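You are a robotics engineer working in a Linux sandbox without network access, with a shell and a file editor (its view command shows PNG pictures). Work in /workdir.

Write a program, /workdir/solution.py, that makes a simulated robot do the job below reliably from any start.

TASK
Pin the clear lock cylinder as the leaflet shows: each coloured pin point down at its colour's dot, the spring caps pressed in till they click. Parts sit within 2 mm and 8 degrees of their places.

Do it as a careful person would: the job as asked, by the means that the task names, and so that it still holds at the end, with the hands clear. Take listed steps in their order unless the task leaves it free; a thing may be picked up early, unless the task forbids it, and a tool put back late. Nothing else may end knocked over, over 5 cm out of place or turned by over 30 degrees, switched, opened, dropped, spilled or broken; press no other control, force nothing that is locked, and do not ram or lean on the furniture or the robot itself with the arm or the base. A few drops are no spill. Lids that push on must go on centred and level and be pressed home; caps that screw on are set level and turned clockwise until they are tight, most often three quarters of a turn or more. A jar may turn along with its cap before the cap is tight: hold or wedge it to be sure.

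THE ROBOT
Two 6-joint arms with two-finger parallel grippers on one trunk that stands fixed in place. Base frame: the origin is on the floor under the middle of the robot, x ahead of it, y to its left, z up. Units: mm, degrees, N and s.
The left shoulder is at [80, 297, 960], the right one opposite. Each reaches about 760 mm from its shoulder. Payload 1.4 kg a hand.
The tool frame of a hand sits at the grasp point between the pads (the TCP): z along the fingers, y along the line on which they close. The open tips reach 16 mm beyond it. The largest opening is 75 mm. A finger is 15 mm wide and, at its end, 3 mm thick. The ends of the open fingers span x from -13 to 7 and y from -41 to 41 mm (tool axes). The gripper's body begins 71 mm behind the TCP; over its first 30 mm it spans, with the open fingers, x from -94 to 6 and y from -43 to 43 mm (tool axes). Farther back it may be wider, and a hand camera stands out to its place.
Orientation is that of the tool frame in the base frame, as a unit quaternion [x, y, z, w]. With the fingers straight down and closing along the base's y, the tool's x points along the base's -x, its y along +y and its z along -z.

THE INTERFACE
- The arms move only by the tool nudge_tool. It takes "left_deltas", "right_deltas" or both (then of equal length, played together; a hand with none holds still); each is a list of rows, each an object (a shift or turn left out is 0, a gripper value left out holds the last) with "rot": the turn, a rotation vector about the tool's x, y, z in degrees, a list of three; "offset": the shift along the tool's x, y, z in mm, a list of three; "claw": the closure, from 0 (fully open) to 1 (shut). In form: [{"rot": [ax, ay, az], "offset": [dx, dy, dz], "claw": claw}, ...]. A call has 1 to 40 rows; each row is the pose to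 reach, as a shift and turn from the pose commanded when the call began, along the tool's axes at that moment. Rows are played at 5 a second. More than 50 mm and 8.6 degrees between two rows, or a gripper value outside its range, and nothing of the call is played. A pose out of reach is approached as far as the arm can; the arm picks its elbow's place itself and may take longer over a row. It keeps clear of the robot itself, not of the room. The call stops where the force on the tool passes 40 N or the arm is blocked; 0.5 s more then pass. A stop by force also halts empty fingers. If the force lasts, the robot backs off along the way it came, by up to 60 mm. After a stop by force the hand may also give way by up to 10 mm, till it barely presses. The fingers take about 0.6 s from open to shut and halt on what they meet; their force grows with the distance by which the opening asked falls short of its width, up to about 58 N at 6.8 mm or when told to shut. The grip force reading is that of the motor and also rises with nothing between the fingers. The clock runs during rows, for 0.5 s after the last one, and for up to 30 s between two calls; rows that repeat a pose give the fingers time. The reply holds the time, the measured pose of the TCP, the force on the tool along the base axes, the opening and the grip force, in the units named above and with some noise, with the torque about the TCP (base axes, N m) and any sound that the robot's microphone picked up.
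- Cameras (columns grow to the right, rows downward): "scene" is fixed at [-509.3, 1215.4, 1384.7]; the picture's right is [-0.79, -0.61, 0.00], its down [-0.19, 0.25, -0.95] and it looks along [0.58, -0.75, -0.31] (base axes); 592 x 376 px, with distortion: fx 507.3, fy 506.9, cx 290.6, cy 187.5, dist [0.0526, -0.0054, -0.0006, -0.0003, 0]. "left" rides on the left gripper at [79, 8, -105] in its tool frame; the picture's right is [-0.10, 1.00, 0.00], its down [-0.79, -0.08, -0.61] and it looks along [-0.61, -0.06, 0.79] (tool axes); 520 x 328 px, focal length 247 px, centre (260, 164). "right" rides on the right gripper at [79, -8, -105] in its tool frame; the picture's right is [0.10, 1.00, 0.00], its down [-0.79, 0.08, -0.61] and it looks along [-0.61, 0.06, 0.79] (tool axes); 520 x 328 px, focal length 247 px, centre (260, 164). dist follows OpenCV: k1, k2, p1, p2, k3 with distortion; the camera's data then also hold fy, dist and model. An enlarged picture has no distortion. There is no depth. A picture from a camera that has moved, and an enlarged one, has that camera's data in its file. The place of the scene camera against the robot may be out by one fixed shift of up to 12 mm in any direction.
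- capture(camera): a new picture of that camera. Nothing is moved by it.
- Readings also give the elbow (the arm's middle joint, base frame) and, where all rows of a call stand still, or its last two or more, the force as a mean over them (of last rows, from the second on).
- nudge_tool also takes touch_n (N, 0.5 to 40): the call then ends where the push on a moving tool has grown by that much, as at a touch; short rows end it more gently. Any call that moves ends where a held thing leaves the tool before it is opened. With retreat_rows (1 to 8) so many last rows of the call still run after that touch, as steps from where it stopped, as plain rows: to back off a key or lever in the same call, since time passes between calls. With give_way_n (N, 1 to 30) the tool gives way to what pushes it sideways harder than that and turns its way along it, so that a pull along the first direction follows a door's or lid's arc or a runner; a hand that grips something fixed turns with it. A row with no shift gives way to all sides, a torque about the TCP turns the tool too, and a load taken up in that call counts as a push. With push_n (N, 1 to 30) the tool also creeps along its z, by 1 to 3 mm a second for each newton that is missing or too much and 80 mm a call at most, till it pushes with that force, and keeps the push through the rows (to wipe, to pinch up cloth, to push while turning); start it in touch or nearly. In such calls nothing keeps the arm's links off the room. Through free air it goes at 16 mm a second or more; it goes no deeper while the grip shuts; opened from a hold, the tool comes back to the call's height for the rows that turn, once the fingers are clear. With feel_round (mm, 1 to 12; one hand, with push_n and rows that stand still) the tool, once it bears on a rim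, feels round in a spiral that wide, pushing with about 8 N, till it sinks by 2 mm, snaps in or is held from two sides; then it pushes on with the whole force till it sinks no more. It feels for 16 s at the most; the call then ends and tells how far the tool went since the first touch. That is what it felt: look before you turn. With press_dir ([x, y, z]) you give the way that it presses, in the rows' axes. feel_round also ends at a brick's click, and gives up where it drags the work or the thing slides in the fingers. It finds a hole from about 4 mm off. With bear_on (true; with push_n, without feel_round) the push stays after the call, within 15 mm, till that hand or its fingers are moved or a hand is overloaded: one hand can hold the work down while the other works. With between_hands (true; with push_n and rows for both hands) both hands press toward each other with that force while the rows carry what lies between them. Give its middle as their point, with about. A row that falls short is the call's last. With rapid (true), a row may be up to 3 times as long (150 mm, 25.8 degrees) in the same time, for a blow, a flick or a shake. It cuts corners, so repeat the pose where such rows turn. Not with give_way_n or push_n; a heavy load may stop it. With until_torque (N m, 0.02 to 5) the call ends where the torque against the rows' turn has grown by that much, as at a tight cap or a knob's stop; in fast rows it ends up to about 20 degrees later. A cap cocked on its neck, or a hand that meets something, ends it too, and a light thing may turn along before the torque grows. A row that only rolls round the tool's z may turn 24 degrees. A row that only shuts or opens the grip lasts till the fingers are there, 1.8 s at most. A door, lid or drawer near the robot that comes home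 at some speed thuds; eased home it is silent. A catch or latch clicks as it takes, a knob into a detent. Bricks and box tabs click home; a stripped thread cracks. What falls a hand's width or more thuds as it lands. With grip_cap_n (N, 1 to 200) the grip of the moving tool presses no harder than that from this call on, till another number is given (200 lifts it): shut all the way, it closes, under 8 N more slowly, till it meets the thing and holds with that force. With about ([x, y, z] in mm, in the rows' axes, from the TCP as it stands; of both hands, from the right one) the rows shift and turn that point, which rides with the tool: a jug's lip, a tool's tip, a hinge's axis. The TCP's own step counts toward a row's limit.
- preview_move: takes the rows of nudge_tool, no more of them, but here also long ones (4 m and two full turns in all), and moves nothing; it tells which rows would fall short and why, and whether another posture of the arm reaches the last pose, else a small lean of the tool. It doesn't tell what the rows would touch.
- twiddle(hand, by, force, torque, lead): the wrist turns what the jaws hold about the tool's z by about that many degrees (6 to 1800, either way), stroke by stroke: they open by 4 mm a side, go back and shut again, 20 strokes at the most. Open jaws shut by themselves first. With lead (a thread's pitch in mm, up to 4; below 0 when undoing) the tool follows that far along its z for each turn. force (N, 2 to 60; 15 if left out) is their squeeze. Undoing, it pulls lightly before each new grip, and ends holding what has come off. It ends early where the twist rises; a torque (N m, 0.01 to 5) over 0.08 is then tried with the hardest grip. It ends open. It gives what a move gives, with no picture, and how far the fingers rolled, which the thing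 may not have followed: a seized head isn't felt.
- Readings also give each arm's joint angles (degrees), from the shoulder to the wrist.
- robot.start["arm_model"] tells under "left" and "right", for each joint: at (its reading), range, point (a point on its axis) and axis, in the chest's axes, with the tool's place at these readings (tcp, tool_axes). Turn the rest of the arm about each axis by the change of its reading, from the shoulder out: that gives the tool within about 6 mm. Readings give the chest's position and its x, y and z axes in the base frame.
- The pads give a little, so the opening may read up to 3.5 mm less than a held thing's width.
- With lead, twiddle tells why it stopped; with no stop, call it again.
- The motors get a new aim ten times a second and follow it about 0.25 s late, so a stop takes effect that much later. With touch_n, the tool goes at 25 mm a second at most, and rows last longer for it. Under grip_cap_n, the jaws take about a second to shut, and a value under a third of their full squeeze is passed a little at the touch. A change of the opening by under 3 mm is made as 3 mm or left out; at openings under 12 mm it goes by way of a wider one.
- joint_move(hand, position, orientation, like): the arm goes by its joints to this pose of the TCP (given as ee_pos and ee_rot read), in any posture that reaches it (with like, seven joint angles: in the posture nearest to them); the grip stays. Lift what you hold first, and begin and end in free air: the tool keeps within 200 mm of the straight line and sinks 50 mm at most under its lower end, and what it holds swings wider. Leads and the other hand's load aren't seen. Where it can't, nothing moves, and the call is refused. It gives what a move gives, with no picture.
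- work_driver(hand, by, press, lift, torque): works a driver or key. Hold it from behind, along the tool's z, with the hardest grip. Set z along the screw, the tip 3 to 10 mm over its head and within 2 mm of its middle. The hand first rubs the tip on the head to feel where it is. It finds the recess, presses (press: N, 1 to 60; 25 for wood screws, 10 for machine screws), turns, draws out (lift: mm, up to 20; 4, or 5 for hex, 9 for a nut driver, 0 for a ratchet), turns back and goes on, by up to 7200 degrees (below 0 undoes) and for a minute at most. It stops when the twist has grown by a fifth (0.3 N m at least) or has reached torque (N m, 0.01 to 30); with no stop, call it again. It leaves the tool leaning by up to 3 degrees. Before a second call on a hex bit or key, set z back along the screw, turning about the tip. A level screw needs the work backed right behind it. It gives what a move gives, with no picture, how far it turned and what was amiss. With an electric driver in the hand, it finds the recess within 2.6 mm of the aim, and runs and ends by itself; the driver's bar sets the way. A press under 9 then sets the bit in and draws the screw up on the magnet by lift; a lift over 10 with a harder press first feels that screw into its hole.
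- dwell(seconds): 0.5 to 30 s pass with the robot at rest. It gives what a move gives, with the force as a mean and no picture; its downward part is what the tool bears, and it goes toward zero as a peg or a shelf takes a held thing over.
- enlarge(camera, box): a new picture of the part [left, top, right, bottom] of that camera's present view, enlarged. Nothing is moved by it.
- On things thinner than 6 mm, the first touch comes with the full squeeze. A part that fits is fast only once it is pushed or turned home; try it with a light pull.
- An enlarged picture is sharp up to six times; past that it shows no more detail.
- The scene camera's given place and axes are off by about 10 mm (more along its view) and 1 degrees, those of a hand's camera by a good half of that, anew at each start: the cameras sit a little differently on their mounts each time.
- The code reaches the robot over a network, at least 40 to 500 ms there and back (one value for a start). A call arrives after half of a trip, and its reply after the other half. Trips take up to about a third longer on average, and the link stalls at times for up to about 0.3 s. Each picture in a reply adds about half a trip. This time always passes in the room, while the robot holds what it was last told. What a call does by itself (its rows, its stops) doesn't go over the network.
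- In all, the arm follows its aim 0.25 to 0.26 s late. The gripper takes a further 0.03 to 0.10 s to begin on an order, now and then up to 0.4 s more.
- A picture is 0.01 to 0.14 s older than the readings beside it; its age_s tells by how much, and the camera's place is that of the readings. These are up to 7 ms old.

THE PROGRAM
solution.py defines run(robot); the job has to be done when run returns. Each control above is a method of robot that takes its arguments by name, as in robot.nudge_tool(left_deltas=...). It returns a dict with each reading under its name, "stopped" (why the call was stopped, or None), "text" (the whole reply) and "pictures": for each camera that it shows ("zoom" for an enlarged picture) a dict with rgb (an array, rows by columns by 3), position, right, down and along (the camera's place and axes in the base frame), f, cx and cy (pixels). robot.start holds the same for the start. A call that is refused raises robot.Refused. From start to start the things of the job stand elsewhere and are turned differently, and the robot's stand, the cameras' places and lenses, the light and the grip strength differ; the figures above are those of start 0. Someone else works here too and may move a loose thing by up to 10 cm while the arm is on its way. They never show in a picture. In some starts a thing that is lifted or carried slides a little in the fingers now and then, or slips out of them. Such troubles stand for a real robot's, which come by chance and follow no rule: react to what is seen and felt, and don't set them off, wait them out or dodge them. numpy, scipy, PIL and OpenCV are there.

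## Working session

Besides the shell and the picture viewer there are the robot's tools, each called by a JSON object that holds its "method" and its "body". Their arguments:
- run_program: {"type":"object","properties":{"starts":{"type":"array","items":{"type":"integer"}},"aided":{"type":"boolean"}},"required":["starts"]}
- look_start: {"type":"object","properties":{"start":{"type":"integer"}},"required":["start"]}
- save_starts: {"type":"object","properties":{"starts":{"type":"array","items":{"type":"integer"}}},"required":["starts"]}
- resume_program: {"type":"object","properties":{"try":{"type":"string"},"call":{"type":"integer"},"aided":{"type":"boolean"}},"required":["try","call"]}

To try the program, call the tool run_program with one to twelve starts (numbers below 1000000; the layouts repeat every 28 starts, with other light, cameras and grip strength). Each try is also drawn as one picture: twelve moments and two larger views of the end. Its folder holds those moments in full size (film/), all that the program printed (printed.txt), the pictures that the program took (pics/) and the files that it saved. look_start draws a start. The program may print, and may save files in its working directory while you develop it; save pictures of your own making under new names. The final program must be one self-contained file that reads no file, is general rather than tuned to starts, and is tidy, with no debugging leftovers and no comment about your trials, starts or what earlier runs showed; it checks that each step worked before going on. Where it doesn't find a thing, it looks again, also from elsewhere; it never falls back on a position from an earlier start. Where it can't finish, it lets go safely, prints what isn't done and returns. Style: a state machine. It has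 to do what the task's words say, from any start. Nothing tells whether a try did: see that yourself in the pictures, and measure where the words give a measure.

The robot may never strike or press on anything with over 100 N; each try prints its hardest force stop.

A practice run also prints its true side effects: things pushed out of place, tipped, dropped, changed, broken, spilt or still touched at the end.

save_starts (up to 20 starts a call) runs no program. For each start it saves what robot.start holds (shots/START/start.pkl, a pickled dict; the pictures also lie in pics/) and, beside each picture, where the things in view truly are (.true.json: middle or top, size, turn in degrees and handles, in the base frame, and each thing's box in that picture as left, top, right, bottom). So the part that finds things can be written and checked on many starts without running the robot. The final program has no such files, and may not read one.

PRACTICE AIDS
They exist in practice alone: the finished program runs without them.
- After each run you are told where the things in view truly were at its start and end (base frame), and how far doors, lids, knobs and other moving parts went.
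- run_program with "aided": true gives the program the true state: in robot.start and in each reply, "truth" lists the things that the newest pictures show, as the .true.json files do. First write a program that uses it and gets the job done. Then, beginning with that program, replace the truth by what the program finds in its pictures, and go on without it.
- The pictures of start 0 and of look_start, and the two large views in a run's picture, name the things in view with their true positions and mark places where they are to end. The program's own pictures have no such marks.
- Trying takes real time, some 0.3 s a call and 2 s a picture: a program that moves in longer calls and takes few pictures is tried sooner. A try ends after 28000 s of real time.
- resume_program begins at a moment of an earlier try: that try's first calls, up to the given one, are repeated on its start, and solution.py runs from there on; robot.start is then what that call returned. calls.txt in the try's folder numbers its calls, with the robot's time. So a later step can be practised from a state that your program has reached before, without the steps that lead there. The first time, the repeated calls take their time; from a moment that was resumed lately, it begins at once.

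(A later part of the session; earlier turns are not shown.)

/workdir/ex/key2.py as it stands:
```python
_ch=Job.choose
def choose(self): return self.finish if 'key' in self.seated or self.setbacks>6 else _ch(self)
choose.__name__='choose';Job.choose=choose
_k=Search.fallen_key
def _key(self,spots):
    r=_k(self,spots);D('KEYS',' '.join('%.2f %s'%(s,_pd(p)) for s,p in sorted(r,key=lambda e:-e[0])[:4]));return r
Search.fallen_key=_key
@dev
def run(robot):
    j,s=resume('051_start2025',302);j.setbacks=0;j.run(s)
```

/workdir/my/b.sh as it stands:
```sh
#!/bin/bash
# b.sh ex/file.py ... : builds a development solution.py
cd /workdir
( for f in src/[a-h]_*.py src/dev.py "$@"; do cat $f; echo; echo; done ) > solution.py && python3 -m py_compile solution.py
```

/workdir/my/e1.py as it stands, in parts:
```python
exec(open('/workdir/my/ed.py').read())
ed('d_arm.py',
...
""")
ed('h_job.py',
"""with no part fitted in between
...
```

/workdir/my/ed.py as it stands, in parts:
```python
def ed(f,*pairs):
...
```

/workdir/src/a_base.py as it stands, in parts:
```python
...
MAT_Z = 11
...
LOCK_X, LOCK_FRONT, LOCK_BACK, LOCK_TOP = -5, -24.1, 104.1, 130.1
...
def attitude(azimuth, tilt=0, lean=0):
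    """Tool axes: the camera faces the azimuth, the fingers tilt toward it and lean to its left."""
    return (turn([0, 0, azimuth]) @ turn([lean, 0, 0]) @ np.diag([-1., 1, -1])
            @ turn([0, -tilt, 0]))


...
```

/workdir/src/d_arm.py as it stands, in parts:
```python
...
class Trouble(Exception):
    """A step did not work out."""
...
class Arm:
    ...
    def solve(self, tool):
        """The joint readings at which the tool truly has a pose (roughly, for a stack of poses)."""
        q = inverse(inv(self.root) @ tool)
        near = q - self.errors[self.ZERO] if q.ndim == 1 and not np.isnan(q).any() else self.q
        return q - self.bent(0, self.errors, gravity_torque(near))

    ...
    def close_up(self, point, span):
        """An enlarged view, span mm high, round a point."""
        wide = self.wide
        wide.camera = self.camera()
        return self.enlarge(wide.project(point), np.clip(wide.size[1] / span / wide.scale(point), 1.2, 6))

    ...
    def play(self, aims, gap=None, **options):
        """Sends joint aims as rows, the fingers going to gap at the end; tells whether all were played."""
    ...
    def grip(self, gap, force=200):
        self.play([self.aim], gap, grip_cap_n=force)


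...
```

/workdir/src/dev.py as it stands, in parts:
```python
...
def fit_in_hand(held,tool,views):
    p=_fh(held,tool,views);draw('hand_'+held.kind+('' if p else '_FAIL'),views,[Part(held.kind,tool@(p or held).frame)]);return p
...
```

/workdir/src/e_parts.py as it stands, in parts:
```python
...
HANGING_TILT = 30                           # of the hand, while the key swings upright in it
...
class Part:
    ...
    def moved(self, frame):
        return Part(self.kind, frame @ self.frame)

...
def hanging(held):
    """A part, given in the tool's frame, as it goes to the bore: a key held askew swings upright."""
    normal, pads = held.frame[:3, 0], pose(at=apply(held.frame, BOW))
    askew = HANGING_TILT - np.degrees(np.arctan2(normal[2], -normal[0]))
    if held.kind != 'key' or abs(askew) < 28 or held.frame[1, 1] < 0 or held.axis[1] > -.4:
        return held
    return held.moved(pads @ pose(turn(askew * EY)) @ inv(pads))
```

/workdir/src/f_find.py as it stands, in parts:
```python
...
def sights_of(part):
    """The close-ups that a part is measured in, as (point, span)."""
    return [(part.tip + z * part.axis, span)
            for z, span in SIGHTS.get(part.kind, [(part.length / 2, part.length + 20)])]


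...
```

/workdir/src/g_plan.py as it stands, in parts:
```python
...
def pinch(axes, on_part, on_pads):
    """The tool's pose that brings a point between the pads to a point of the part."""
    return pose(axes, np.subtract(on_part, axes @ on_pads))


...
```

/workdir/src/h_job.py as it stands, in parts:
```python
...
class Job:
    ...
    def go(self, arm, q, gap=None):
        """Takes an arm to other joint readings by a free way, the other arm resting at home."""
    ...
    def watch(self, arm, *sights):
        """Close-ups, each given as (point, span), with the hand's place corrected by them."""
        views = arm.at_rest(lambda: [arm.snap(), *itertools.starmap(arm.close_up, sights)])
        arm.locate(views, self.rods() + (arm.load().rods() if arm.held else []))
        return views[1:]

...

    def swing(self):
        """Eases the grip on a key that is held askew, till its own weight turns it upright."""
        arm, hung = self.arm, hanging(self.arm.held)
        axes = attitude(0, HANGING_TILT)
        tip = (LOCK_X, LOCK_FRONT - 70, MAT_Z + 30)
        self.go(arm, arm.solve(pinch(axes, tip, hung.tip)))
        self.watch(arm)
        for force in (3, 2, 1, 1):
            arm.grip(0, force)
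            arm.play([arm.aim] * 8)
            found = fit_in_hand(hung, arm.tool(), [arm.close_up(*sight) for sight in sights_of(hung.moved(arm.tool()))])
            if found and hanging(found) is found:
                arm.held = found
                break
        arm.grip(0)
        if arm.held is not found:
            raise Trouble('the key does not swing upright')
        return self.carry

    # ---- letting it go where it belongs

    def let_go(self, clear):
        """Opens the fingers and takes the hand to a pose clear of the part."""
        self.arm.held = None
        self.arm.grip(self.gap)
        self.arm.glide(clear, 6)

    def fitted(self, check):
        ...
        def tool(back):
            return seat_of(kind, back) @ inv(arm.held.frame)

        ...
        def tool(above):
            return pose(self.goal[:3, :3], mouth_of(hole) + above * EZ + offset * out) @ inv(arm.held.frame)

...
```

```bash
cd /workdir; cat > /tmp/e.py <<'EOF'
exec(open('/workdir/my/ed.py').read())
ed('h_job.py', ('    def swing(self):','    # ---- letting it go'), '''    def swing(self):
        """Eases the grip on a key that is held askew, bit by bit, till its own weight turns it upright."""
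        arm, hung, found = self.arm, hanging(self.arm.held), None
        self.go(arm, arm.solve(pinch(attitude(0, HANGING_TILT), (LOCK_X, LOCK_FRONT - 70, MAT_Z + 30), hung.tip)))
        self.watch(arm)
        try:
            for force in (30, 15, 10, 7, 5, 4, 3, 2, 2, 1, 1):
                arm.grip(0, force)
                arm.play([arm.aim] * (8 if force < 4 else 2))
                if force < 4:
                    views = [arm.close_up(*sight) for sight in sights_of(hung.moved(arm.tool()))]
                    found = fit_in_hand(hung, arm.tool(), views)
                    if found and hanging(found) is found:
                        arm.held = found
                        return self.carry
        finally:
            arm.grip(0)
        raise Trouble('the key does not swing upright')

''')
EOF
python3 /tmp/e.py; my/b.sh ex/key2.py; cat runs/056*/out.txt | cut -c1-190 | head -150; cat runs/055*/out.txt | cut -c1-190 | tail -50
```

```text
#302 RESUMED 051_start2025 survey
#302 == survey t=0
#303     grip pad [  75.8 -245.1   95.1] F [0.0, -0.1, 0.0] gap 0.0
#308   loc right OK 0.69 [-0.1  0.   0.1] lock [ 0.3 -0.2  0.1]
#313   loc right OK 0.7 [ 0.1 -0.2  0.1] lock [ 0.3 -0.3  0.1]
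#318   loc right OK 0.65 [-0.4 -0.4 -0.1] lock [ 0.4 -0.3  0.1]
#318 leaflet (array([182.,  24.]), np.float64(-4.0))
#318 KEYS 0.49 key(109.7,-175.2,13.7 [ 11.5 -90.1  12.1])
#318 SELECT {'key': 1} 0.37 key48
#318 LOOSE {} cap(-121.9,-50.2,30.7 h141 t0) cap(-122.0,-92.1,30.9 h-33 t0) cap(-122.0,34.0,30.8 h-64 t0) cap(-121.9,-8.0,30.9 h-124 t0) blue(-32.1,222.1,26.8 h-59 t0) green(-89.0,199.0,23.6
#318 == rescue t=601
#318 == choose t=601
#318 PLAN key(109.7,-175.2,13.6 [ 11.5 -90.1  12.1]) right bore None cost 16.42 6 8.81 w 63.68 69.68 z [-0.93 -0.33 -0.17] [  5.  67.  49.  41.  13. -35.]
#318 == approach t=601
#322   loc right OK 0.51 [-1.9  1.  -0.9] lock [-0.1 -0.3  0.1]
#322   fit 0.76 (0.76 1) key(110.4,-173.9,13.0 [ 11.9 -89.1  11.8]) d [ 0.7  1.3 -0.6] [ 0.1 -0.5 -1. ]
#322 == grasp t=615
#323     glide pad [ 130.  -237.5   49.2] miss [ 2.3 -0.5  3.8  0.2 -0.  -0.1] F [-3.6, 0.5, 0.3] gap 69.2
#324     trim pad [ 131.2 -238.7   50.3] miss [1.1 0.7 2.7 0.6 0.  0.1] F [-4.1, -0.4, -0.2] gap 69.2
#325     glide pad [ 134.2 -237.8   20.8] miss [-2.  -0.  -3.8  0.1  0.6 -0.1] F [-2.2, 0.5, 3.3] gap 69.2
#331     trim pad [ 135.9 -237.3   18.2] miss [-3.7 -0.5 -1.2 -0.2  1.4  0. ] F [3.5, 0.3, 1.9] gap 69.2
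#332     glide pad [ 136.2 -237.8   18.2] miss [-3.9 -0.  -3.1 -0.   1.  -0. ] F [-2.5, 0.7, 1.6] gap 69.2
#333     grip pad [ 136.6 -237.3   18.6] F [2.8, 1.4, 3.2] gap 61.4
#334     glide tip [ 80.9 -77.3  63. ] [ 12.  -88.5  11.7] F [-6.0, 0.1, -1.7] gap 61.4
#334 == carry t=638
#334 == swing t=638
#336   loc right OK 0.85 [-1.3 -0.1 -1.3] lock [-0.1 -0.3  0.1]
#337 STOP stopped in row 1 (right hand): the held thing left the tool; the commanded pose is now the measured one []
#339     grip tip [ 69.2 -95.5 130.9] [-19.9 -95.1 -24.2] F [0.5, 0.2, 0.1] gap 24.4
Setback: the key slipped out of the fingers
#340 == recover t=648
#341 == survey t=650
#346   loc right OK 0.71 [0.7 0.2 0.1] lock [-0.1 -0.3  0.1]
#352   loc right OK 0.84 [-0.   0.1 -0.2] lock [-0.1 -0.3  0.1]
#357   loc right OK 0.68 [ 0.2 -0.4  0.9] lock [-0.1 -0.3  0.1]
#357 KEYS 0.50 key(21.8,-196.5,29.4 [-14.4 -91.1 -27.2]) 0.50 key(21.8,-196.5,29.5 [-14.3 -91.  -27.2])
#357 SELECT {'key': 1} 0.37 key49
#357 LOOSE {} cap(-121.9,-50.2,30.7 h141 t0) cap(-122.0,-92.1,30.9 h-33 t0) cap(-122.0,34.0,30.8 h-64 t0) cap(-121.9,-8.0,30.9 h-124 t0) blue(-32.1,222.1,26.8 h-59 t0) green(-89.0,199.0,23.6
#357 == rescue t=675
#357 == choose t=675
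#357 PLAN key(21.8,-196.5,29.4 [-14.4 -91.1 -27.2]) right bore None cost 7.65 6 0.04 w 63.68 73.68 z [-0.93 -0.33 -0.17] [  3.  32. 115.   1.   5.   5.]
#357 == approach t=675
#361   loc right OK 0.85 [-0.1  1.5 -0.2] lock [-0.1 -0.3  0.1]
#361   fit 0.91 (0.91 1) key(21.8,-196.3,28.5 [-14.1 -90.5 -27.1]) d [ 0.   0.1 -0.9] [ 0.1 -0.  -0.7]
#361 == grasp t=688
#362     glide pad [  -5.1 -259.3   22. ] miss [ 1.3  0.6  0.6 -0.  -0.3  0.1] F [-1.2, -0.6, 1.0] gap 74.1
#364     trim pad [  -3.4 -259.    22.7] miss [-0.5  0.3 -0.1 -0.1  0.1  0.1] F [-0.2, -1.2, 0.9] gap 74.1
#365     glide pad [  -3.9 -259.    21.7] miss [ 0.   0.3 -1.1  0.1  0.1  0.1] F [0.1, -0.9, 3.2] gap 74.1
#366     grip pad [  -3.6 -258.4   21.7] F [0.8, -1.2, 2.5] gap 61.6
#367     glide tip [  65.6 -108.2   87.3] [-14.1 -90.5 -27.3] F [0.0, -0.2, -1.9] gap 61.6
#367 == carry t=702
#367 == swing t=702
#369   loc right OK 0.84 [ 0.1  0.1 -0. ] lock [-0.1 -0.3  0.1]
#370 STOP stopped in row 1 (right hand): the held thing left the tool; the commanded pose is now the measured one []
#372     grip tip [ 73.6 -94.  131.5] [-20.1 -96.1 -24.4] F [1.4, 0.3, 0.3] gap 27.4
Setback: the key slipped out of the fingers
#373 == recover t=711
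#374 == survey t=712
#379   loc right OK 0.76 [ 0.5 -0.1 -0.1] lock [-0.8 -0.3  0. ]
#384   loc right OK 0.67 [ 1.  -0.5 -0. ] lock [-0.8 -0.3  0. ]
#390   loc right OK 0.72 [ 0.2  0.  -0.2] lock [-0.8 -0.3  0. ]
#390 KEYS 0.51 key(-4.6,-197.0,14.3 [-16.9 -88.2 -16.9]) 0.51 key(-4.6,-197.0,14.3 [-16.9 -88.2 -16.9]) 0.26 key(136.7,-127.1,29.4 [ -7.3 -17.9  -1.3])
#390 SELECT {'key': 1} 0.37 key50
#390 LOOSE {} cap(-121.9,-50.2,30.7 h141 t0) cap(-122.0,-92.1,30.9 h-33 t0) cap(-122.0,34.0,30.8 h-64 t0) cap(-121.9,-8.0,30.9 h-124 t0) blue(-32.1,222.1,26.8 h-59 t0) green(-89.0,199.0,23.6
#390 == rescue t=738
#390 == choose t=738
#390 PLAN key(-4.6,-197.0,14.3 [-16.9 -88.2 -16.9]) right bore None cost 7.61 6 0.0 w 63.68 73.68 z [-0.99 -0.09 -0.05] [ 6. 44. 91. 34. -0.  0.]
#390 == approach t=738
#394   loc right OK 0.86 [-0.5  0.1  0.2] lock [-0.7 -0.3  0. ]
#394   fit 0.85 (0.85 1) key(-4.3,-196.8,13.5 [-17.  -89.5 -16.8]) d [ 0.3  0.3 -0.8] [ 0.  -0.1  1.3]
#394 == grasp t=750
#395     glide pad [ -24.5 -260.5   51.7] miss [ 0.5 -0.2  1.2 -0.  -0.2 -0.1] F [-1.0, 0.4, 0.8] gap 74.1
#395     trim pad [ -24.5 -260.5   51.7] miss [ 0.5 -0.2  1.2 -0.  -0.2 -0.1] F [-1.0, 0.4, 0.8] gap 74.1
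#396     glide pad [ -26.3 -260.9   16.5] miss [ 2.3 -0.1  0.4  0.1 -0.5 -0.1] F [-0.3, -0.2, 1.3] gap 74.1
#398     trim pad [ -24.9 -261.2   16.5] miss [ 0.9  0.2  0.4  0.2 -0.1 -0.2] F [1.0, -0.9, -0.4] gap 74.1
#399     glide pad [ -25.1 -260.6   15.7] miss [ 1.1 -0.4 -0.7 -0.  -0.2 -0.3] F [-2.6, -0.1, 2.8] gap 74.1
#400     grip pad [ -25.5 -260.2   15.7] F [-2.6, 0.3, 2.5] gap 61.6
#401     glide tip [  32.9 -104.8   54.6] [-17.4 -89.4 -17.1] F [-0.8, 0.6, -1.9] gap 61.6
#401 == carry t=766
#401 == swing t=766
#403   loc right OK 0.88 [ 0.3 -0.2  0. ] lock [-0.6 -0.3  0.1]
#404     grip tip [ 67.7 -96.7 151.9] [ -18.2 -111.9  -28.2] F [0.7, 0.4, -0.9] gap 62.6
#407   fit 0.82 (0.82 1) key(14.7,63.7,36.3 [  -8.6 -145.9  -31.3]) d [-2.6  2.5 -3.4] [ 3.7  0.5 -1.2]
#408     grip tip [ -1.2 -90.8  53.5] [-24.1   1.   -0.5] F [2.2, -0.1, -2.2] gap 61.6
#408 == carry t=775
#410   loc right OK 0.71 [ 0.   0.  -0.1] lock [-0.5 -0.3  0.1]
#412   fit 0.83 (0.83 1) key(15.4,63.9,35.3 [  -9.5 -145.9  -30.5]) d [ 0.7  0.2 -1. ] [0.4 0.8 0.1]
#412 == slide_in t=777
#415     trim tip [ -5.  -46.3  59.2] [-0.1  0.1 -0.2] F [-0.1, -0.1, -0.5] gap 61.6
#416     glide tip [ -5.3 -40.3  59.7] [ 0.2  0.1 -0.1] F [0.3, -0.6, -0.6] gap 61.6
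#417     lean tip [ -6.  -35.9  58.2] [ 0.5  0.3 -0.1] F [-0.4, -0.8, -1.6] gap 61.6
#418     glide tip [ -8.5 -22.8  61.5] [0.9 0.4 0.3] F [-3.2, 0.0, -0.8] gap 61.6
#419     glide tip [-8.3 -1.6 65.7] [ 1.4 -0.2  0.9] F [-2.3, -0.4, -0.5] gap 61.6
#420     glide tip [-8.5 21.4 60.7] [0.7 0.1 0.6] F [-1.5, -1.5, -0.7] gap 61.6
#421     glide tip [-8.5 44.2 60.6] [0.7 0.2 0.5] F [-2.0, -1.0, -0.9] gap 61.6
#422     glide tip [-8.3 67.1 60. ] [ 0.5 -0.1  0.5] F [-0.7, -0.9, -0.7] gap 61.6
#423     glide tip [-7.8 86.7 60.7] [ 0.7 -0.1  0.5] F [-1.6, -0.9, -1.5] gap 61.6
#424     glide tip [-7.4 86.4 60.5] [ 0.6 -0.2  0.4] F [-0.8, 0.0, -1.2] gap 61.6
#425     grip pad [ -5.4 -82.5  58.9] F [-0.1, -0.7, -0.3] gap 73.6
#426     glide pad [-34.5 -99.5 100.5] miss [-0.2 -2.8  0.7 -0.4  0.2  0.1] F [2.5, 1.1, -1.3] gap 73.6
#426 == push_home t=810
#427     grip pad [ -37.3 -100.6   99. ] F [2.3, -0.1, -1.3] gap 0.0
#429     glide pad [  -5.8 -107.2   48.2] miss [-0.6 -0.2  1.9 -0.5  0.   0.1] F [-3.2, -1.0, -0.1] gap 0.0
#430     lean pad [  -6.7 -105.4   48.6] F [-5.0, -3.9, -0.2] gap 0.0
#431     glide pad [ -10.  -120.    46.8] miss [ 3.3 -0.4  1.8  0.5 -0.5 -0.3] F [-1.9, -0.2, -0.1] gap 0.0
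#431 == check_seat t=823
#434   loc right OK 0.86 [ 0.1 -0.3  0.2] lock [-0.1 -0.1  0.1]
#434   fit 0.5 (0.50 21) core(-5.2,31.2,58.6 [ 0.1 -0.1  0.1]) d [-0.1  0.1 -0.2] [0.1 0.  0.1]
#434   fit 0.69 (0.69 1) key(-5.6,-0.7,57.8 [ 0.1 -0.1 -0.1]) d [-0.5  0.8 -1. ] [ 0.1 -0.1  0.1]
#434 == finish t=828
Not done: chamber 1 lacks its key pin; chamber 2 lacks its key pin; chamber 3 lacks its key pin; chamber 4 lacks its key pin; chamber 5 lacks its key pin; chamber 6 lacks its key pin
calls 435 real 235 cpu 21
#302 RESUMED 051_start2025 survey
#302 Grip(frame=array([[ -0.37,  -0.  ,  -0.93,  14.  ],
       [  0.83,  -0.46,  -0.32,  -5.35],
       [ -0.43,  -0.89,   0.17, 167.32],
       [  0.  ,   0.  ,   0.  ,   1.  ]]), width=np.float64(63.67764987018661), cost=0) [ 3.42  0.   13.7 ] [ 7.43 66.82 48.33 38.75 -7.75 18.72]
#302 == approach t=0
#310   loc right OK 0.53 [-1.9 -0.  -1.8] lock [ 0.3 -0.2  0.1]
#310   fit 0.84 (0.84 1) key(110.9,-175.2,12.7 [ 12.4 -89.4  11.9]) d [ 1.4  0.  -1.2] [ 0.4 -0.4 -0.6]
#310 == grasp t=590
#311     glide pad [ 136.5 -238.5   48.9] miss [ 1.9 -1.4  2.2 -0.1 -0.4 -0.1] F [0.3, 0.0, 0.7] gap 74.6
#311     trim pad [ 136.5 -238.5   48.9] miss [ 1.9 -1.4  2.2 -0.1 -0.4 -0.1] F [0.3, 0.0, 0.7] gap 74.6
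#312     glide pad [ 137.5 -239.9   15. ] miss [ 0.9  0.1  0.2  0.  -0.3 -0.1] F [-0.8, 1.0, 5.6] gap 74.6
#312     trim pad [ 137.5 -239.9   15. ] miss [ 0.9  0.1  0.2  0.  -0.3 -0.1] F [-0.8, 1.0, 5.6] gap 74.6
#313     grip pad [ 138.  -240.7   13.8] F [-3.3, 0.3, 1.7] gap 61.8
#314     glide tip [ 86.6 -78.5  63.8] [ 12.3 -90.6  11.8] F [-1.4, -1.2, -1.6] gap 61.8
#315 lifted 61.8 52.6 [([612.0, -174.0, 804.0], None)]
#316     glide tip [ 28.4 -80.4 126.2] [ 12.  -90.7  11.3] F [3.4, 0.3, 0.0] gap 61.8
#317 high 61.8 52.7 [([557.0, -175.0, 865.0], None)]
#318     grip tip [ 26.8 -80.1 125.5] [ 11.9 -90.5  11.5] F [1.6, 0.8, -0.9] gap 62.1
#320 f15 62.1 17.7 [([555.0, -175.0, 865.0], None)]
#321     grip tip [ 26.8 -79.8 126. ] [ 12.  -90.5  11.5] F [3.3, 0.5, -1.3] gap 62.4
#323 f10 62.4 11.4 [([555.0, -174.0, 865.0], None)]
#324     grip tip [ 26.2 -79.8 125.4] [ 12.  -90.4  11.5] F [4.2, 0.6, -0.3] gap 62.6
#326 f7 62.6 6.7 [([554.0, -174.0, 864.0], None)]
#327     grip tip [ 26.  -79.6 125.5] [ 12.  -90.4  11.5] F [2.8, -0.4, -0.9] gap 62.6
#329 f5 62.6 7.1 [([554.0, -174.0, 865.0], None)]
#330     grip tip [ 25.9 -79.5 125.7] [ 12.  -90.4  11.5] F [3.8, -0.3, -0.3] gap 62.6
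#332 f4 62.6 6.7 [([554.0, -174.0, 865.0], None)]
#333     grip tip [ 25.8 -79.4 125.9] [ 12.  -90.4  11.5] F [2.0, -0.4, 0.0] gap 62.6
#335 f3 62.6 5.7 [([554.0, -174.0, 865.0], None)]
#336     grip tip [ 25.4 -79.  125.8] [ 12.1 -90.4  11.6] F [-1.7, 0.1, -1.1] gap 62.9
#338 f2 62.7 3.6 [([577.0, -177.0, 836.0], None)]
#339     grip tip [ 25.5 -79.2 126.2] [ 12.  -90.4  11.5] F [1.2, -0.2, -1.2] gap 62.7
#341 f1 62.7 3.9 [([577.0, -177.0, 836.0], None)]
calls 341 real 44 cpu 1
```

```bash
cd /workdir; cat src/f_find.py
```

```text
# ---------------------------------------------------------------- finding the parts

TINTS = dict(red=(1, .38, .35), yellow=(1, .87, .3), green=(.48, 1, .57), orange=(1, .63, .33),
             blue=(.35, .54, 1), purple=(.79, .48, 1), driver=(1, .93, .86), cap=(1, .78, .35))
CRISP = 10000
SIGHTS = dict(core=((120, 100), (10, 80)), key=((170, 90), (40, 90)))     # close-ups: where, how wide


def complex_of(pixels):
    return np.ascontiguousarray(pixels, np.float32).view(np.complex64)[..., 0]


def pixels_of(numbers):
    return np.ascontiguousarray(numbers, np.complex64)[..., None].view(np.float32)


def grain(view):
    """How the edges run in a picture, as doubled angles; near CRISP in size where one stands out."""
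    image = np.sqrt(view.smooth())
    field = ((cv2.Sobel(image, -1, 1, 0) + 1j * cv2.Sobel(image, -1, 0, 1))**2).sum(2)
    field = pixels_of(field / (np.abs(field) + 4 + .2 * cv2.blur(np.abs(field), (9, 9))))
    return (CRISP * (cv2.blur(field, (45, 45)) - cv2.GaussianBlur(field, (0, 0), .8))).astype(np.int16)


@functools.cache
def stencil(kind):
    """A turned part's outline: points and steps (along it, to its side, toward the eye), and
    for each the end that must face the eye for it to show."""
    profile, rows = PROFILES[kind], []
    if kind == 'cap':
        rows += [(z, side, 2, 0, 2, 0, 0) for z in range(1, 20, 2) for side in (-3, 0, 3)]
        rows += [(31.5, side, 7, 5, 0, 0, 0) for side in (-3.5, 0, 3.5)]
        profile = profile[2:]
    for (z, radius), (end, other) in zip(profile, profile[1:]):
        count = min(int((end - z) / 3), 12)
        rows += [(z + s * (end - z), side * (radius + s * (other - radius)), 0,
                  (end - z) / count, side * (other - radius) / count, 0, 0)
                 for s in (np.arange(count) + .5) / max(count, 1) for side in (-1, 1)]
    rims = dict(driver=[(.8, 5.5, -1), (19.2, 5.5, 1)], cap=[(20, 5.5, -9), (36.2, 7.8, 1)],
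                core=[(1, 24, -1), (128, 28, 0), (146, 28, 1)])
    for z, radius, end in rims.get(kind, [(1.5, 4, -1), (profile[-1][0] - .4, 5.8, 1)]):
        count = 12 if radius < 10 else 24
        for a in (np.arange(count) + .5) * 2 * np.pi / count:
            out = radius * np.array([np.cos(a), np.sin(a)])
            rows.append((z, *out, 0, *(out[::-1] * (-1, 1) * 2 * np.pi / count), end * (a > np.pi)))
    rows = np.array(rows, np.float32)
    rows[:, 0] -= profile[-1][0] / 2
    return rows[:, :3].T, rows[:, 3:6].T, rows[:, 6]


def out_of_sight(points, eye):
    return screened(points, eye, [RACK_BLOCK])


def in_sight(view, points, margin=8, hidden=out_of_sight):
    seen = view.shows(view.project(points), margin)
    seen[seen] = ~hidden(points[seen], view.eye)
    return seen


def likeness(views, grains, kind, middles, axes):
    """For each pose of a part, how well its outline matches the views that show it (about 0 to 1)."""
    if len(middles) > 2000:
        return np.concatenate([likeness(views, grains, kind, middles[k:k + 2000], axes[k:k + 2000])
                               for k in range(0, len(middles), 2000)])
    points, steps, ends = stencil(kind)
    total, count = np.zeros(len(middles)), np.full(len(middles), .7)
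    for view, field in zip(views, grains):
        seen = in_sight(view, middles)
        middle, axis = middles[seen], axes[seen]
        side = unit(np.cross(axis, view.eye - middle))
        centre = complex_of(view.project(middle))[:, None]
        spans = np.stack([axis, side, np.cross(side, axis)], 1)
        depths = ((spans @ view.camera[:3, 2]) * view.scale(middle)[:, None] / view.f).astype(np.float32)
        spans = (complex_of(view.project(middle[:, None] + spans)) - centre) * (1 + depths)
        at = spans @ points / (1 + depths @ points)
        along = spans @ steps - at * (depths @ steps)
        facing = np.sign(((view.eye - middle) * axis).sum(1))[:, None]
        along *= (ends == 0) | (ends == facing)
        length = np.abs(along) + 1e-6
        found = complex_of(sample(field, pixels_of(centre + at))) / CRISP
        total[seen] += ((found * along.conj()**2).real / length).sum(1) / length.sum(1)
        count[seen] += 1
    return total / count * (1.2 if kind == 'cap' else 1)


def key_likeness(views, grains, rows, frames):
    """The same for a stack of the key's poses, by these points and tangents of its outline."""
    points, tangents = (rows[:, k] @ np.swapaxes(frames[..., :3, :3], -1, -2) for k in (0, 1))
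    points += frames[..., None, :3, 3]
    total, count = 0, len(rows)
    for view, field in zip(views, grains):
        at = view.project(points)
        along, seen = complex_of(unit(view.project(points + tangents) - at)), view.shows(at)
        total = total + ((complex_of(sample(field, at)) * along.conj()**2).real * seen).sum(-1)
        count = count + seen.sum(-1)
    return total / count / CRISP


def terrain(points):
    """The height of what a small part would rest on under each point."""
    height = ground(points).astype(float)
    for local, boxes in ((points, [*HOLDER_BLOCKS, RACK_BLOCK]), (Lock.from_kit(points), [PLINTH])):
        for box in boxes:
            height[((local[..., :2] > box[:2]) & (local[..., :2] < box[3:5])).all(-1)] = box[5]
    return height


def resting(kind, spots, yaws, slopes):
    """Middles and axes of a part that lies at the spots, sloping more or less over any step."""
    part = Part(kind, pose())
    along, radii = part.balls()[:, 2] - part.length / 2, part.balls()[:, 3]
    flat = np.stack([np.cos(yaws), np.sin(yaws), 0 * yaws], -1)
    under = terrain(spots[:, None] + 1.2 * along[:, None] * flat[:, None])
    rise = (under[:, -1] - under[:, 0]) * slopes + radii[-1] - radii[0]
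    axes = unit(flat + rise[:, None] / (along[-1] - along[0] + 5) * EZ)
    return np.c_[spots[:, :2], (under + radii - along * axes[:, 2:]).max(1)], axes


def sunk(kind, middles, axes):
    """How far each pose would have the part stuck in the bench or a fixture, or an end afloat."""
    part, upright = Part(kind, pose()), np.abs(axes[:, 2]) > .98
    balls = np.tile(part.balls()[[[0, 1], [3, 4]]], (len(middles), 1, 1, 1))
    balls[..., :3] = middles[:, None, None] + (balls[..., 2:3] - part.length / 2) * axes[:, None, None]
    room = np.sort(clearance(balls, far=8))
    afloat = np.where(upright, room[:, 0], room[:, 1] - 6 * np.abs(axes[:, 2]))
    in_holder = upright & (norm(middles[:, None, :2] - HOLDERS).min(1) < 2)
    return (np.maximum(-room[:, 0] - 1.2, 0) + np.maximum(afloat - 1.5, 0) / 2) * ~in_holder


def peaks(points, scores, apart, count):
    """Indices of the best points that keep a distance from each other."""
    order, found = np.argsort(-scores)[:20000], []
    while len(order) and len(found) < count:
        found.append(order[0])
        order = order[norm(points[order] - points[order[0]]) > apart]
    return np.array(found, int)


def climb(score, middles, axes, shift, tilt, rng, draws):
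    """Improves each pose by ever finer random steps; returns the poses and their scores."""
    rows = np.arange(len(middles))
    for width in .65**np.arange(6):
        steps = width * rng.normal(size=(2, len(rows), draws, 3))
        steps[:, :, 0] = 0
        moved, tilted = middles[:, None] + shift * steps[0], unit(axes[:, None] + tilt * steps[1])
        scores = score(moved.reshape(-1, 3), tilted.reshape(-1, 3)).reshape(-1, draws)
        best = scores.argmax(1)
        middles, axes = moved[rows, best], tilted[rows, best]
    return middles, axes, scores.max(1)


def busy_spots(views, grains, spots):
    """Those of the spots round which the views show edges that run in several directions."""
    total, count = np.zeros(len(spots)), np.full(len(spots), .3)
    for view, field in zip(views, grains):
        field = field / np.float32(CRISP)
        mixed = cv2.blur(norm(field), (35, 35)) - norm(cv2.blur(field, (35, 35)))
        seen = in_sight(view, spots)
        total[seen] += sample(mixed, view.project(spots[seen]))
        count[seen] += 1
    return spots[total / count > .045]


def white_of(view):
    """The colour that the grey mat has in a view."""
    pixels = view.project(np.mgrid[-150:130:12, -290:330:12, MAT_Z:MAT_Z + 1].reshape(3, -1).T)
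    mat = sample(view.rgb, pixels)[view.shows(pixels)] + 1.
    mat = mat / mat.max(1, keepdims=True)
    mat = mat[mat.min(1) > .75]
    return np.median(mat, 0) if len(mat) > 5 else np.ones(3)


def tints(views, clouds, hidden=out_of_sight):
    """The colour of each cloud of points, brightness aside; glare counts for little."""
    total = np.full((len(clouds), 3), 1e-6)
    for view in views:
        rgb = sample(view.rgb, view.project(clouds)) + 1.
        weight = np.interp(rgb.max(2), (15, 60, 240, 254), (.03, 1, 1, .03))
        weight *= in_sight(view, clouds.reshape(-1, 3), 2, hidden).reshape(weight.shape)
        rgb /= white_of(view)
        total += (rgb * (weight / rgb.max(2))[..., None]).sum(1)
    return total / total.max(1, keepdims=True)


def discord(views, kind, middles, axes, hidden=out_of_sight):
    """How far the colour that the views show at each pose is from the kind's own."""
    cloud = np.random.default_rng(0).uniform(-2.5, 2.5, (20, 3))
    below_top = np.linspace(6, 13 if kind in PIN_LENGTH else 7, len(cloud))[:, None]
    seen = 1 - tints(views, middles[:, None] + (PROFILES[kind][-1][0] / 2 - below_top) * axes.reshape(-1, 1, 3)
                     + cloud, hidden)
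    wanted = 1 - np.array(TINTS[kind])
    depth = np.clip(seen @ wanted / (wanted @ wanted), *((0, 2.5) if kind == 'driver' else (.5, 1.4)))
    return norm(seen - depth[:, None] * wanted)


class Search:
    """Looks for loose parts in a set of views."""

    def __init__(self, views):
        self.views, self.rng = views, np.random.default_rng(0)
        self.fine = [grain(view) for view in views]
        self.coarse = [cv2.GaussianBlur(field, (0, 0), 1.8) for field in self.fine]

    def score(self, kind, middles, axes):
        unlikely = 0
        if kind != 'core':
            perched = (terrain(middles) > MAT_Z) & (axes[:, 2] < .98)
            unlikely = .05 * sunk(kind, middles, axes) + .07 * perched
        return likeness(self.views, self.fine, kind, middles, axes) - unlikely

    def lying(self, kind, spots, turns, count):
        """The most promising ways for a part to lie at the spots."""
        grains = [cv2.GaussianBlur(field, (0, 0), 5) for field in self.fine] if kind == 'core' else self.coarse
        tried = []
        for some in np.array_split(spots, 1 + len(spots) * turns // 20000):
            yaws = (np.arange(turns) + self.rng.random((len(some), 1))) * 2 * np.pi / turns
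            poses = resting(kind, np.repeat(some, turns, 0), yaws.ravel(), self.rng.uniform(.3, 1.6, yaws.size))
            scores = likeness(self.views, grains, kind, *poses)
            tried.append([values[np.argsort(-scores)[:4000]] for values in (*poses, scores)])
        middles, axes, scores = map(np.concatenate, zip(*tried))
        best = peaks(middles + 6 * axes, scores, 6, count)
        return middles[best], axes[best]

    def refine(self, kind, middles, axes, shift, tilt):
        """The best few of many rough poses, made exact, as (score, part)."""
        score = functools.partial(self.score, kind)
        for draws, kept in ((30, 20), (150, 12)):
            middles, axes, scores = climb(score, middles, axes, shift, tilt, self.rng, draws)
            if kind != 'core':
                scores -= 1.2 * np.maximum(discord(self.views, kind, middles, axes) - .06, 0)
            best = peaks(middles + 6 * axes, scores, 4, kept)
            middles, axes, scores = middles[best], axes[best], scores[best]
        return [(value, Part.at(kind, middle, axis)) for value, middle, axis in zip(scores, middles, axes)]

    def small(self, kinds, spots):
        """Candidates for pins and caps at the spots, as (score, part)."""
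        spots, found, lying = busy_spots(self.views, self.fine, spots), [], {}
        for kind in kinds if len(spots) else []:
            length = PROFILES[kind][-1][0]
            shape = kind if kind == 'cap' else 'driver' if length < 24 else 'orange'
            if shape not in lying:
                lying[shape] = self.lying(shape, spots, *((18, 250) if kind == 'cap' else (9, 60)))
            middles, axes = lying[shape]
            if kind in PIN_LENGTH:
                middles, axes = np.tile(middles, (2, 1)), np.vstack([axes, -axes])
            found += self.refine(kind, middles, axes, 2, np.array([.15, .15, .25]))
            middles = np.c_[spots[:, :2], ground(spots) + length / 2]
            axes = np.tile(-EZ if kind == 'cap' else EZ, (len(spots), 1))
            best = peaks(middles, likeness(self.views, self.coarse, kind, middles, axes), 8, 30)
            found += self.refine(kind, middles[best], axes[best], np.array([1, 1, 0]), 0)
            middles = np.array([(x, y, MAT_Z + length / 2) for x, y in HOLDERS])
            found += self.refine(kind, middles, np.tile(EZ, (len(middles), 1)), 0, 0)
        return [self.vetted(score, part) for score, part in found if score > .19]

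    def vetted(self, score, part):
        """A candidate fitted edge by edge; the share of its edges that are found counts toward its score."""
        views = [view for view in self.views if in_sight(view, part.middle[None])[0]]
        part, share = refit(part, views, 1)
        return score / 2 + .3 * share * len(views) / (len(views) + .4) + .03 * (part.axis[2] > .98), part

    def stowed(self):
        """Candidates for the key in its stand, the core in its cradle and caps in their rack."""
        parts = [Part(kind, pose(ALONG_BORE, at)) for kind, at in STOWED.items()]
        parts += [Part('cap', pose(at=(x, y, RACK_Z - CAP_SHANK))) for x, y in RACK]
        fits = [part.fit(self.views, np.diag([.5, .5, .5, 1, 1, 1])**2) for part in parts]
        return [(share - .25, part) for part, share in fits]

    def shifted_key(self):
        """Candidates for the key farther along its stand, where it tips onto its shoulder or its bow."""
        middle = pose(at=KEY_LENGTH / 2 * EZ)
        keys = [Part('key', pose(ALONG_BORE, STOWED['key']) @ middle
                     @ twist([0, .15 * abs(along), -along, -.18 * along, 0, 0]) @ inv(middle))
                for along in range(-30, 46, 5)]
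        for spread in ([.5, 2, 3, 2, .5, 2], [.5, 1, 1, 1, .5, 1]):
            keys, shares = zip(*[key.fit(self.views, np.diag(spread)**2) for key in keys])
        return [(share - .28, key) for key, share in zip(keys, shares)]

    def fallen_key(self, spots):
        """Candidates for the key in any pose: first its round bow is sought, then the way of its blade."""
        def best(rows, grains, frames, moves):
            tried = frames[:, None] @ np.array(moves)
            scores = np.concatenate([key_likeness(self.views, grains, rows, some)
                                     for some in np.array_split(tried, 1 + tried[..., 0, 0].size // 3000)])
            return tried[np.arange(len(tried)), scores.argmax(1)], scores.max(1)

        def climbed(rows, frames, spread):
            for width in .7**np.arange(7):
                moves = [pose(), *map(twist, self.rng.normal(size=(150, 6)) * spread * width)]
                frames, scores = best(rows, self.coarse if width > .4 else self.fine, frames, moves)
            return frames, scores

        rows = (key_edges(1000 * EX)[:, :2] - (BOW, 0 * BOW)) * (0, 1, 1)
        bow = np.unique(rows[np.isclose(norm(rows[:, 0]), BOW_R)], axis=0)[::2]
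        leans = [(0, 0, 14), (0, 0, 30), *itertools.product(range(0, 360, 60), (35, 70), [35])]
        frames, scores = best(bow, [cv2.GaussianBlur(field, (0, 0), 3) for field in self.fine],
                              np.array([pose(at=spot * (1, 1, 0)) for spot in spots]),
                              [pose(turn(yaw * EZ) @ turn((lean - 90) * EY), z * EZ) for yaw, lean, z in leans])
        frames, _ = climbed(bow, frames[peaks(frames[:, :3, 3], scores, 8, 20)], (5, 2, 2, 20, 12, 12))
        frames, _ = best(rows, self.coarse, frames, [pose(turn(spin * EX) @ turn(flip * EZ))
                                                     for spin in range(0, 360, 2) for flip in (0, 180)])
        frames, scores = climbed(rows, frames, (3, 1, 1, 1.5, 4, 8))
        found = []
        for k in np.argsort(-scores)[:6]:
            key = Part('key', frames[k] @ pose(at=-BOW))
            key, share = key.fit(self.views, np.diag([2, 1, 1, 1, 2, 3])**2)
            if abs(clearance(carried(key.frame, key.balls()))) < 5:
                found.append((scores[k] / 2 + .3 * share, key))
        return found

    def core(self, spots):
        """Candidates for the core, each rolled so that its mark lies where the views show red."""
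        middles, axes = self.lying('core', spots, 48, 100)
        middles, axes = np.vstack([middles, middles - 18 * axes]), np.tile(axes, (2, 1))
        rolls = np.array([pose(turn(roll * EZ)) for roll in range(-100, 101, 2)])
        stripe, found = np.array([(0, 28, z, 0) for z in range(133, 144)], float), []
        for score, core in self.refine('core', middles, axes, 3, .07)[:4]:
            for _ in range(2):
                seen = tints(self.views, carried(core.frame @ rolls, stripe)[..., :3])
                redness = seen[:, 0] - seen[:, 1] + .5 * seen[:, 2]
                redness -= cv2.blur(redness, (1, 15)).ravel()
                core = Part('core', core.frame @ rolls[redness.argmax()])
                core, share = core.fit(self.views, np.diag([1.5, 1.5, 1.5, 2, 2, 4])**2)
            found.append(((score + share + redness.max()) / 3.2, core))
        return found

    def candidates(self, kinds, middle, reach):
        """Candidates for parts of these kinds within reach of a place."""
        fine, coarse = (spots[norm((spots - middle)[:, :2]) < reach] for spots in map(bench_spots, (3, 6)))
        found = self.stowed() + self.small([kind for kind in kinds if kind in TINTS], fine)
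        if 'key' in kinds:
            found += self.shifted_key()
            if max(score for score, part in found if part.kind == 'key') < .4:
                found += self.fallen_key(coarse)
        if 'core' in kinds:
            found += self.core(coarse[coarse[:, 1] < -40])
        return found


def bench_spots(step):
    spots = np.mgrid[BENCH_FRONT - 30:245:step, -550:505:step, 18:19].reshape(3, -1).T.astype(float)
    return spots[Leaflet.distance(spots) > 0]


def find_leaflet(views):
    """The leaflet's frame, by its pale face standing out from the bench at its foot and sides; or None."""
    up, half = np.cross(EY, Leaflet.FACE), Leaflet.HALF_WIDTH * EY
    rims = np.array([np.linspace(-.9 * half, .9 * half, 8)]
                    + [np.linspace(end + 15 * up, end + 120 * up, 8) for end in (half, -half)])
    inward = 8 * np.array([up, -EY, EY])[:, None]
    frames = [twist([x, y, 0, 0, 0, yaw])
              for x, y, yaw in itertools.product(range(150, 290, 8), range(-200, 240, 8), range(-20, 21, 2))]
    points = np.array([apply(frame, [rims + inward, rims - inward]) for frame in frames])
    total, count = 0, 2
    for view in views:
        image, pixels = view.smooth(), view.project(points)
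        pale, seen = sample(image.min(2) / (image.max(2) + 1), pixels), view.shows(pixels).all(1)
        total, count = total + ((pale[:, 0] - pale[:, 1]) * seen).sum(-1), count + seen.sum(-1)
    best = (total / count).sum(1).argmax()
    foot, *sides = total[best] / count[best]
    return frames[best] if min(foot, sum(sides)) > .3 else None


def sights_of(part):
    """The close-ups that a part is measured in, as (point, span)."""
    return [(part.tip + z * part.axis, span)
            for z, span in SIGHTS.get(part.kind, [(part.length / 2, part.length + 20)])]


def refit(part, views, shift, hidden=screened):
    """Fits a part that may be off by shift mm, keeping it on what it stands or lies on."""
    def fit(guess, *doubt):
        return guess.fit(views, np.diag(doubt)**2, hidden=hidden)

    if not part.small:
        return fit(part, shift, shift / 2, shift, .5, 1, 2)
    if abs(part.axis[2]) > .98:
        return fit(part, shift, shift, .2, .3, .3, .1)
    leaning = fit(part, shift, .7, shift, 3, 3 * shift, .1)
    if abs(part.axis[2]) > .45 or np.ptp(terrain(apply(part.frame, part.balls()[:, :3]))):
        return leaning
    middles, axes = resting(part.kind, part.middle[None], np.radians([heading(part.axis)]), 1)
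    flat = fit(Part.at(part.kind, middles[0], axes[0]), shift, .2, shift, .7, 3 * shift, .1)
    return flat if flat[1] > leaning[1] - .08 else leaning


def best_fit(part, fit, guesses, good):
    """What fit(guess, shift) makes of a part's pose or, where that is clearly better, of other guesses."""
    def merit(result):
        found, share = result
        return share - min(.002 * (angle(found.axis, part.axis) + norm(found.middle - part.middle)), .05)

    usual = fit(part, 1.5)
    if usual[1] > good:
        return usual
    results = [fit(guess, 2.5) for guess in guesses]
    for kept in (5, 3, 2):
        results += [fit(found, 1.5) for found, _ in sorted(results, key=merit)[-kept:]]
    best = max(results, key=merit)
    return best if merit(best) > merit(usual) + .04 else usual


def confirm(part, views, rods):
    """The part as close-ups show it near the place where it is thought to be, or None."""
    def hidden(points, eye):
        return screened(points, eye) | behind_rods(points, eye, rods)

    def fit(guess, shift):
        ways = [guess] + [guess.reversed()] * (part.kind in PIN_LENGTH)
        return max((refit(way, views, shift, hidden) for way in ways), key=lambda result: result[1])

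    middle, yaws = pose(at=part.middle), (-12, 12) if part.small and abs(part.axis[2]) < .98 else ()
    steps = [(*turn(a * EZ) @ (far, 0, 0), 0, 0, yaw)
             for far, yaw in [(4, 0), (8, 0), *[(4, yaw) for yaw in yaws]] for a in range(0, 360, 60)]
    found, share = best_fit(part, fit, [part.moved(middle @ twist(step) @ inv(middle)) for step in steps], .72)
    off_colour = part.kind in PIN_LENGTH and discord(views, part.kind, found.middle[None], found.axis) > .25
    return found if share > .5 and not off_colour else None


def fit_in_hand(held, tool, views):
    """A held part's pose in the tool's frame, or None; it may have slid and turned between the pads."""
    def fit(guess, shift):
        rock = shift if held.kind == 'key' else 1
        axes, doubt = np.kron(np.eye(2), guess.frame[:3, :3]), np.diag([shift, .6, shift, rock, 4, rock])
        found, share = guess.moved(tool).fit(views, axes.T @ doubt**2 @ axes, apply(inv(guess.frame), 9 * EZ))
        return found.moved(inv(tool)), share

    pads = pose(at=9 * EZ)
    slips = [(x, 0, z, 0, tilt, 0) for tilt in (0, -6, 6, -12, 12, -20, 20, -30, 30, -42, 42)
             for x, z in ((-2, -1.5), (2, 1.5))] + [(x, 0, .7 * x, 0, 0, 0) for x in (-10, -6, 6, 10)]
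    guesses = [held.moved(pads @ twist(slip) @ inv(pads)) for slip in slips]
    if held.kind == 'key':
        # Once off its shoulder, the key is pinched across its round bow.
        bow = pose(at=-apply(held.frame, BOW))
        guesses += [held.moved(twist(slip) @ bow)
                    for slip in np.random.default_rng(0).normal((4, 0, 17, 0, 0, 0), (3, 0, 4, 3, 5, 3), (40, 6))]
    found, share = best_fit(held, fit, guesses, .78 if held.small else .62)
    # One picture tells little of a small part's distance from the camera.
    sight = unit(9 * EZ - apply(inv(tool), views[0].eye))
    farther = (apply(found.frame @ inv(held.frame), 9 * EZ) - 9 * EZ) @ sight
    return found.moved(pose(at=-.7 * held.small * farther * sight)) if share > .4 else None


def seen_in_lock(part, views):
    """Whether the views show a pin or cap in its place, through the clear housing."""
    def plated(points, eye):
        x0, y0, _, x1, y1, top = TOWER
        plates = (x0, y0, top - 2, x1, y1, top), (x0, y0, 0, x1, y0 + 2, top), (x0, y1 - 2, 0, x1, y1, top)
        return behind(Lock.from_kit(points), Lock.from_kit(eye), plates)

    def but_top(points, eye):
        return plated(points, eye) | (points[:, 2] < points[:, 2].max() - 2.5)

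    found, share = part.moved(Lock.frame).fit(views, np.diag([.3, .3, .8, .3, .3, 1])**2, hidden=but_top)
    if part.kind not in PIN_LENGTH:
        return share > .55 and discord(views, part.kind, found.middle[None], found.axis, plated)[0] < .22
    patch = found.tip + found.length * EZ + np.random.default_rng(0).uniform(-1, 1, (30, 3)) * (3, 1, 0)
    on, beside = (np.log(tints(views, np.array([patch - far * EY, patch + far * EY]), plated)) for far in (2, 9))
    hue = np.log(TINTS[part.kind]) - np.log(TINTS[part.kind]).mean()
    # An empty chamber shows the core's brass, so a warm colour has to stand out more.
    return share > .3 and (on - beside).mean(0) @ hue > (.25 if hue.argmax() == 0 else .13) * hue @ hue


def dot_colours(views):
    """The colours of the dots in the chambers' order, and by how much that beats the next best."""
    disc = np.random.default_rng(0).uniform(-2.3, 2.3, (20, 3)) * (1, 1, 0)
    seen = unit(1 - tints(views, Lock.to_kit([(DOT_X, y, DOT_Z) for y in CHAMBERS])[:, None] + disc))
    ranked = sorted((sum(norm(dot - unit(1 - np.array(TINTS[colour]))) for dot, colour in zip(seen, order)),
                     order) for order in itertools.permutations(PIN_LENGTH))
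    return ranked[0][1], ranked[1][0] - ranked[0][0]


def overlap(a, b):
    ours, theirs = (carried(part.frame, part.balls()) for part in (a, b))
    return (norm(ours[:, None, :3] - theirs[:, :3]) < .65 * (ours[:, 3:] + theirs[:, 3])).any()


def select(candidates, wanted, known, least):
    """The best candidates that fill the wanted numbers of each kind without overlapping."""
    wanted, chosen = collections.Counter(wanted), []
    for score, part in sorted(candidates, key=lambda entry: -entry[0] - .06 * (entry[1].kind == 'cap')):
        if score > least and wanted[part.kind] and not any(overlap(part, other) for other in known + chosen):
            wanted[part.kind] -= 1
            chosen.append(part)
    return chosen
```

{"method": "resume_program", "body": {"try": "051_start2025", "call": 302}}

```text
start 2025: the program ran to its end; ended at 1677 s after 548 calls; force stops 0; side effects: none; picture: runs/057_start2025/film.png
truly, at the start (base frame, mm): cylinder core middle [395.0, -204.0, 780.0], turned -90.0 degrees; giant key middle [582.0, -181.0, 780.0], turned -90.0 degrees; green key pin middle [411.0, 199.0, 763.0], turned 64.0 degrees; driver pin middle [533.0, 346.0, 750.0], turned 56.0 degrees; purple key pin middle [476.0, 163.0, 768.0], turned 41.0 degrees; driver pin middle [498.0, 250.0, 761.0], turned -150.0 degrees; orange key pin middle [472.0, 352.0, 754.0], turned -44.0 degrees; driver pin middle [506.0, 193.0, 761.0], turned 167.0 degrees; red key pin middle [380.0, 387.0, 750.0], turned 137.0 degrees; driver pin middle [563.0, 318.0, 761.0], turned 37.0 degrees; yellow key pin middle [341.0, 260.0, 762.0], turned -176.0 degrees; driver pin middle [583.0, 240.0, 761.0], turned -90.0 degrees; blue key pin middle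 [468.0, 222.0, 766.0], turned 74.0 degrees; driver pin middle [623.0, 204.0, 761.0], turned 177.0 degrees; spring cap middle [330.0, 122.0, 754.0], turned -178.0 degrees; spring cap middle [343.0, 93.0, 757.0], turned 139.0 degrees
truly, at the end (base frame, mm): cylinder core middle [495.0, 31.0, 798.0], turned -90.0 degrees; giant key middle [498.0, -202.0, 772.0], turned -98.0 degrees; driver pin middle [533.0, 346.0, 750.0], turned 56.0 degrees; purple key pin middle [476.0, 163.0, 768.0], turned 41.0 degrees; driver pin middle [498.0, 250.0, 761.0], turned -150.0 degrees; orange key pin middle [472.0, 352.0, 754.0], turned -44.0 degrees; driver pin middle [506.0, 193.0, 761.0], turned 167.0 degrees; red key pin middle [380.0, 387.0, 750.0], turned 137.0 degrees; driver pin middle [563.0, 318.0, 761.0], turned 37.0 degrees; driver pin middle [583.0, 240.0, 761.0], turned -90.0 degrees; driver pin middle [623.0, 204.0, 761.0], turned 177.0 degrees
```

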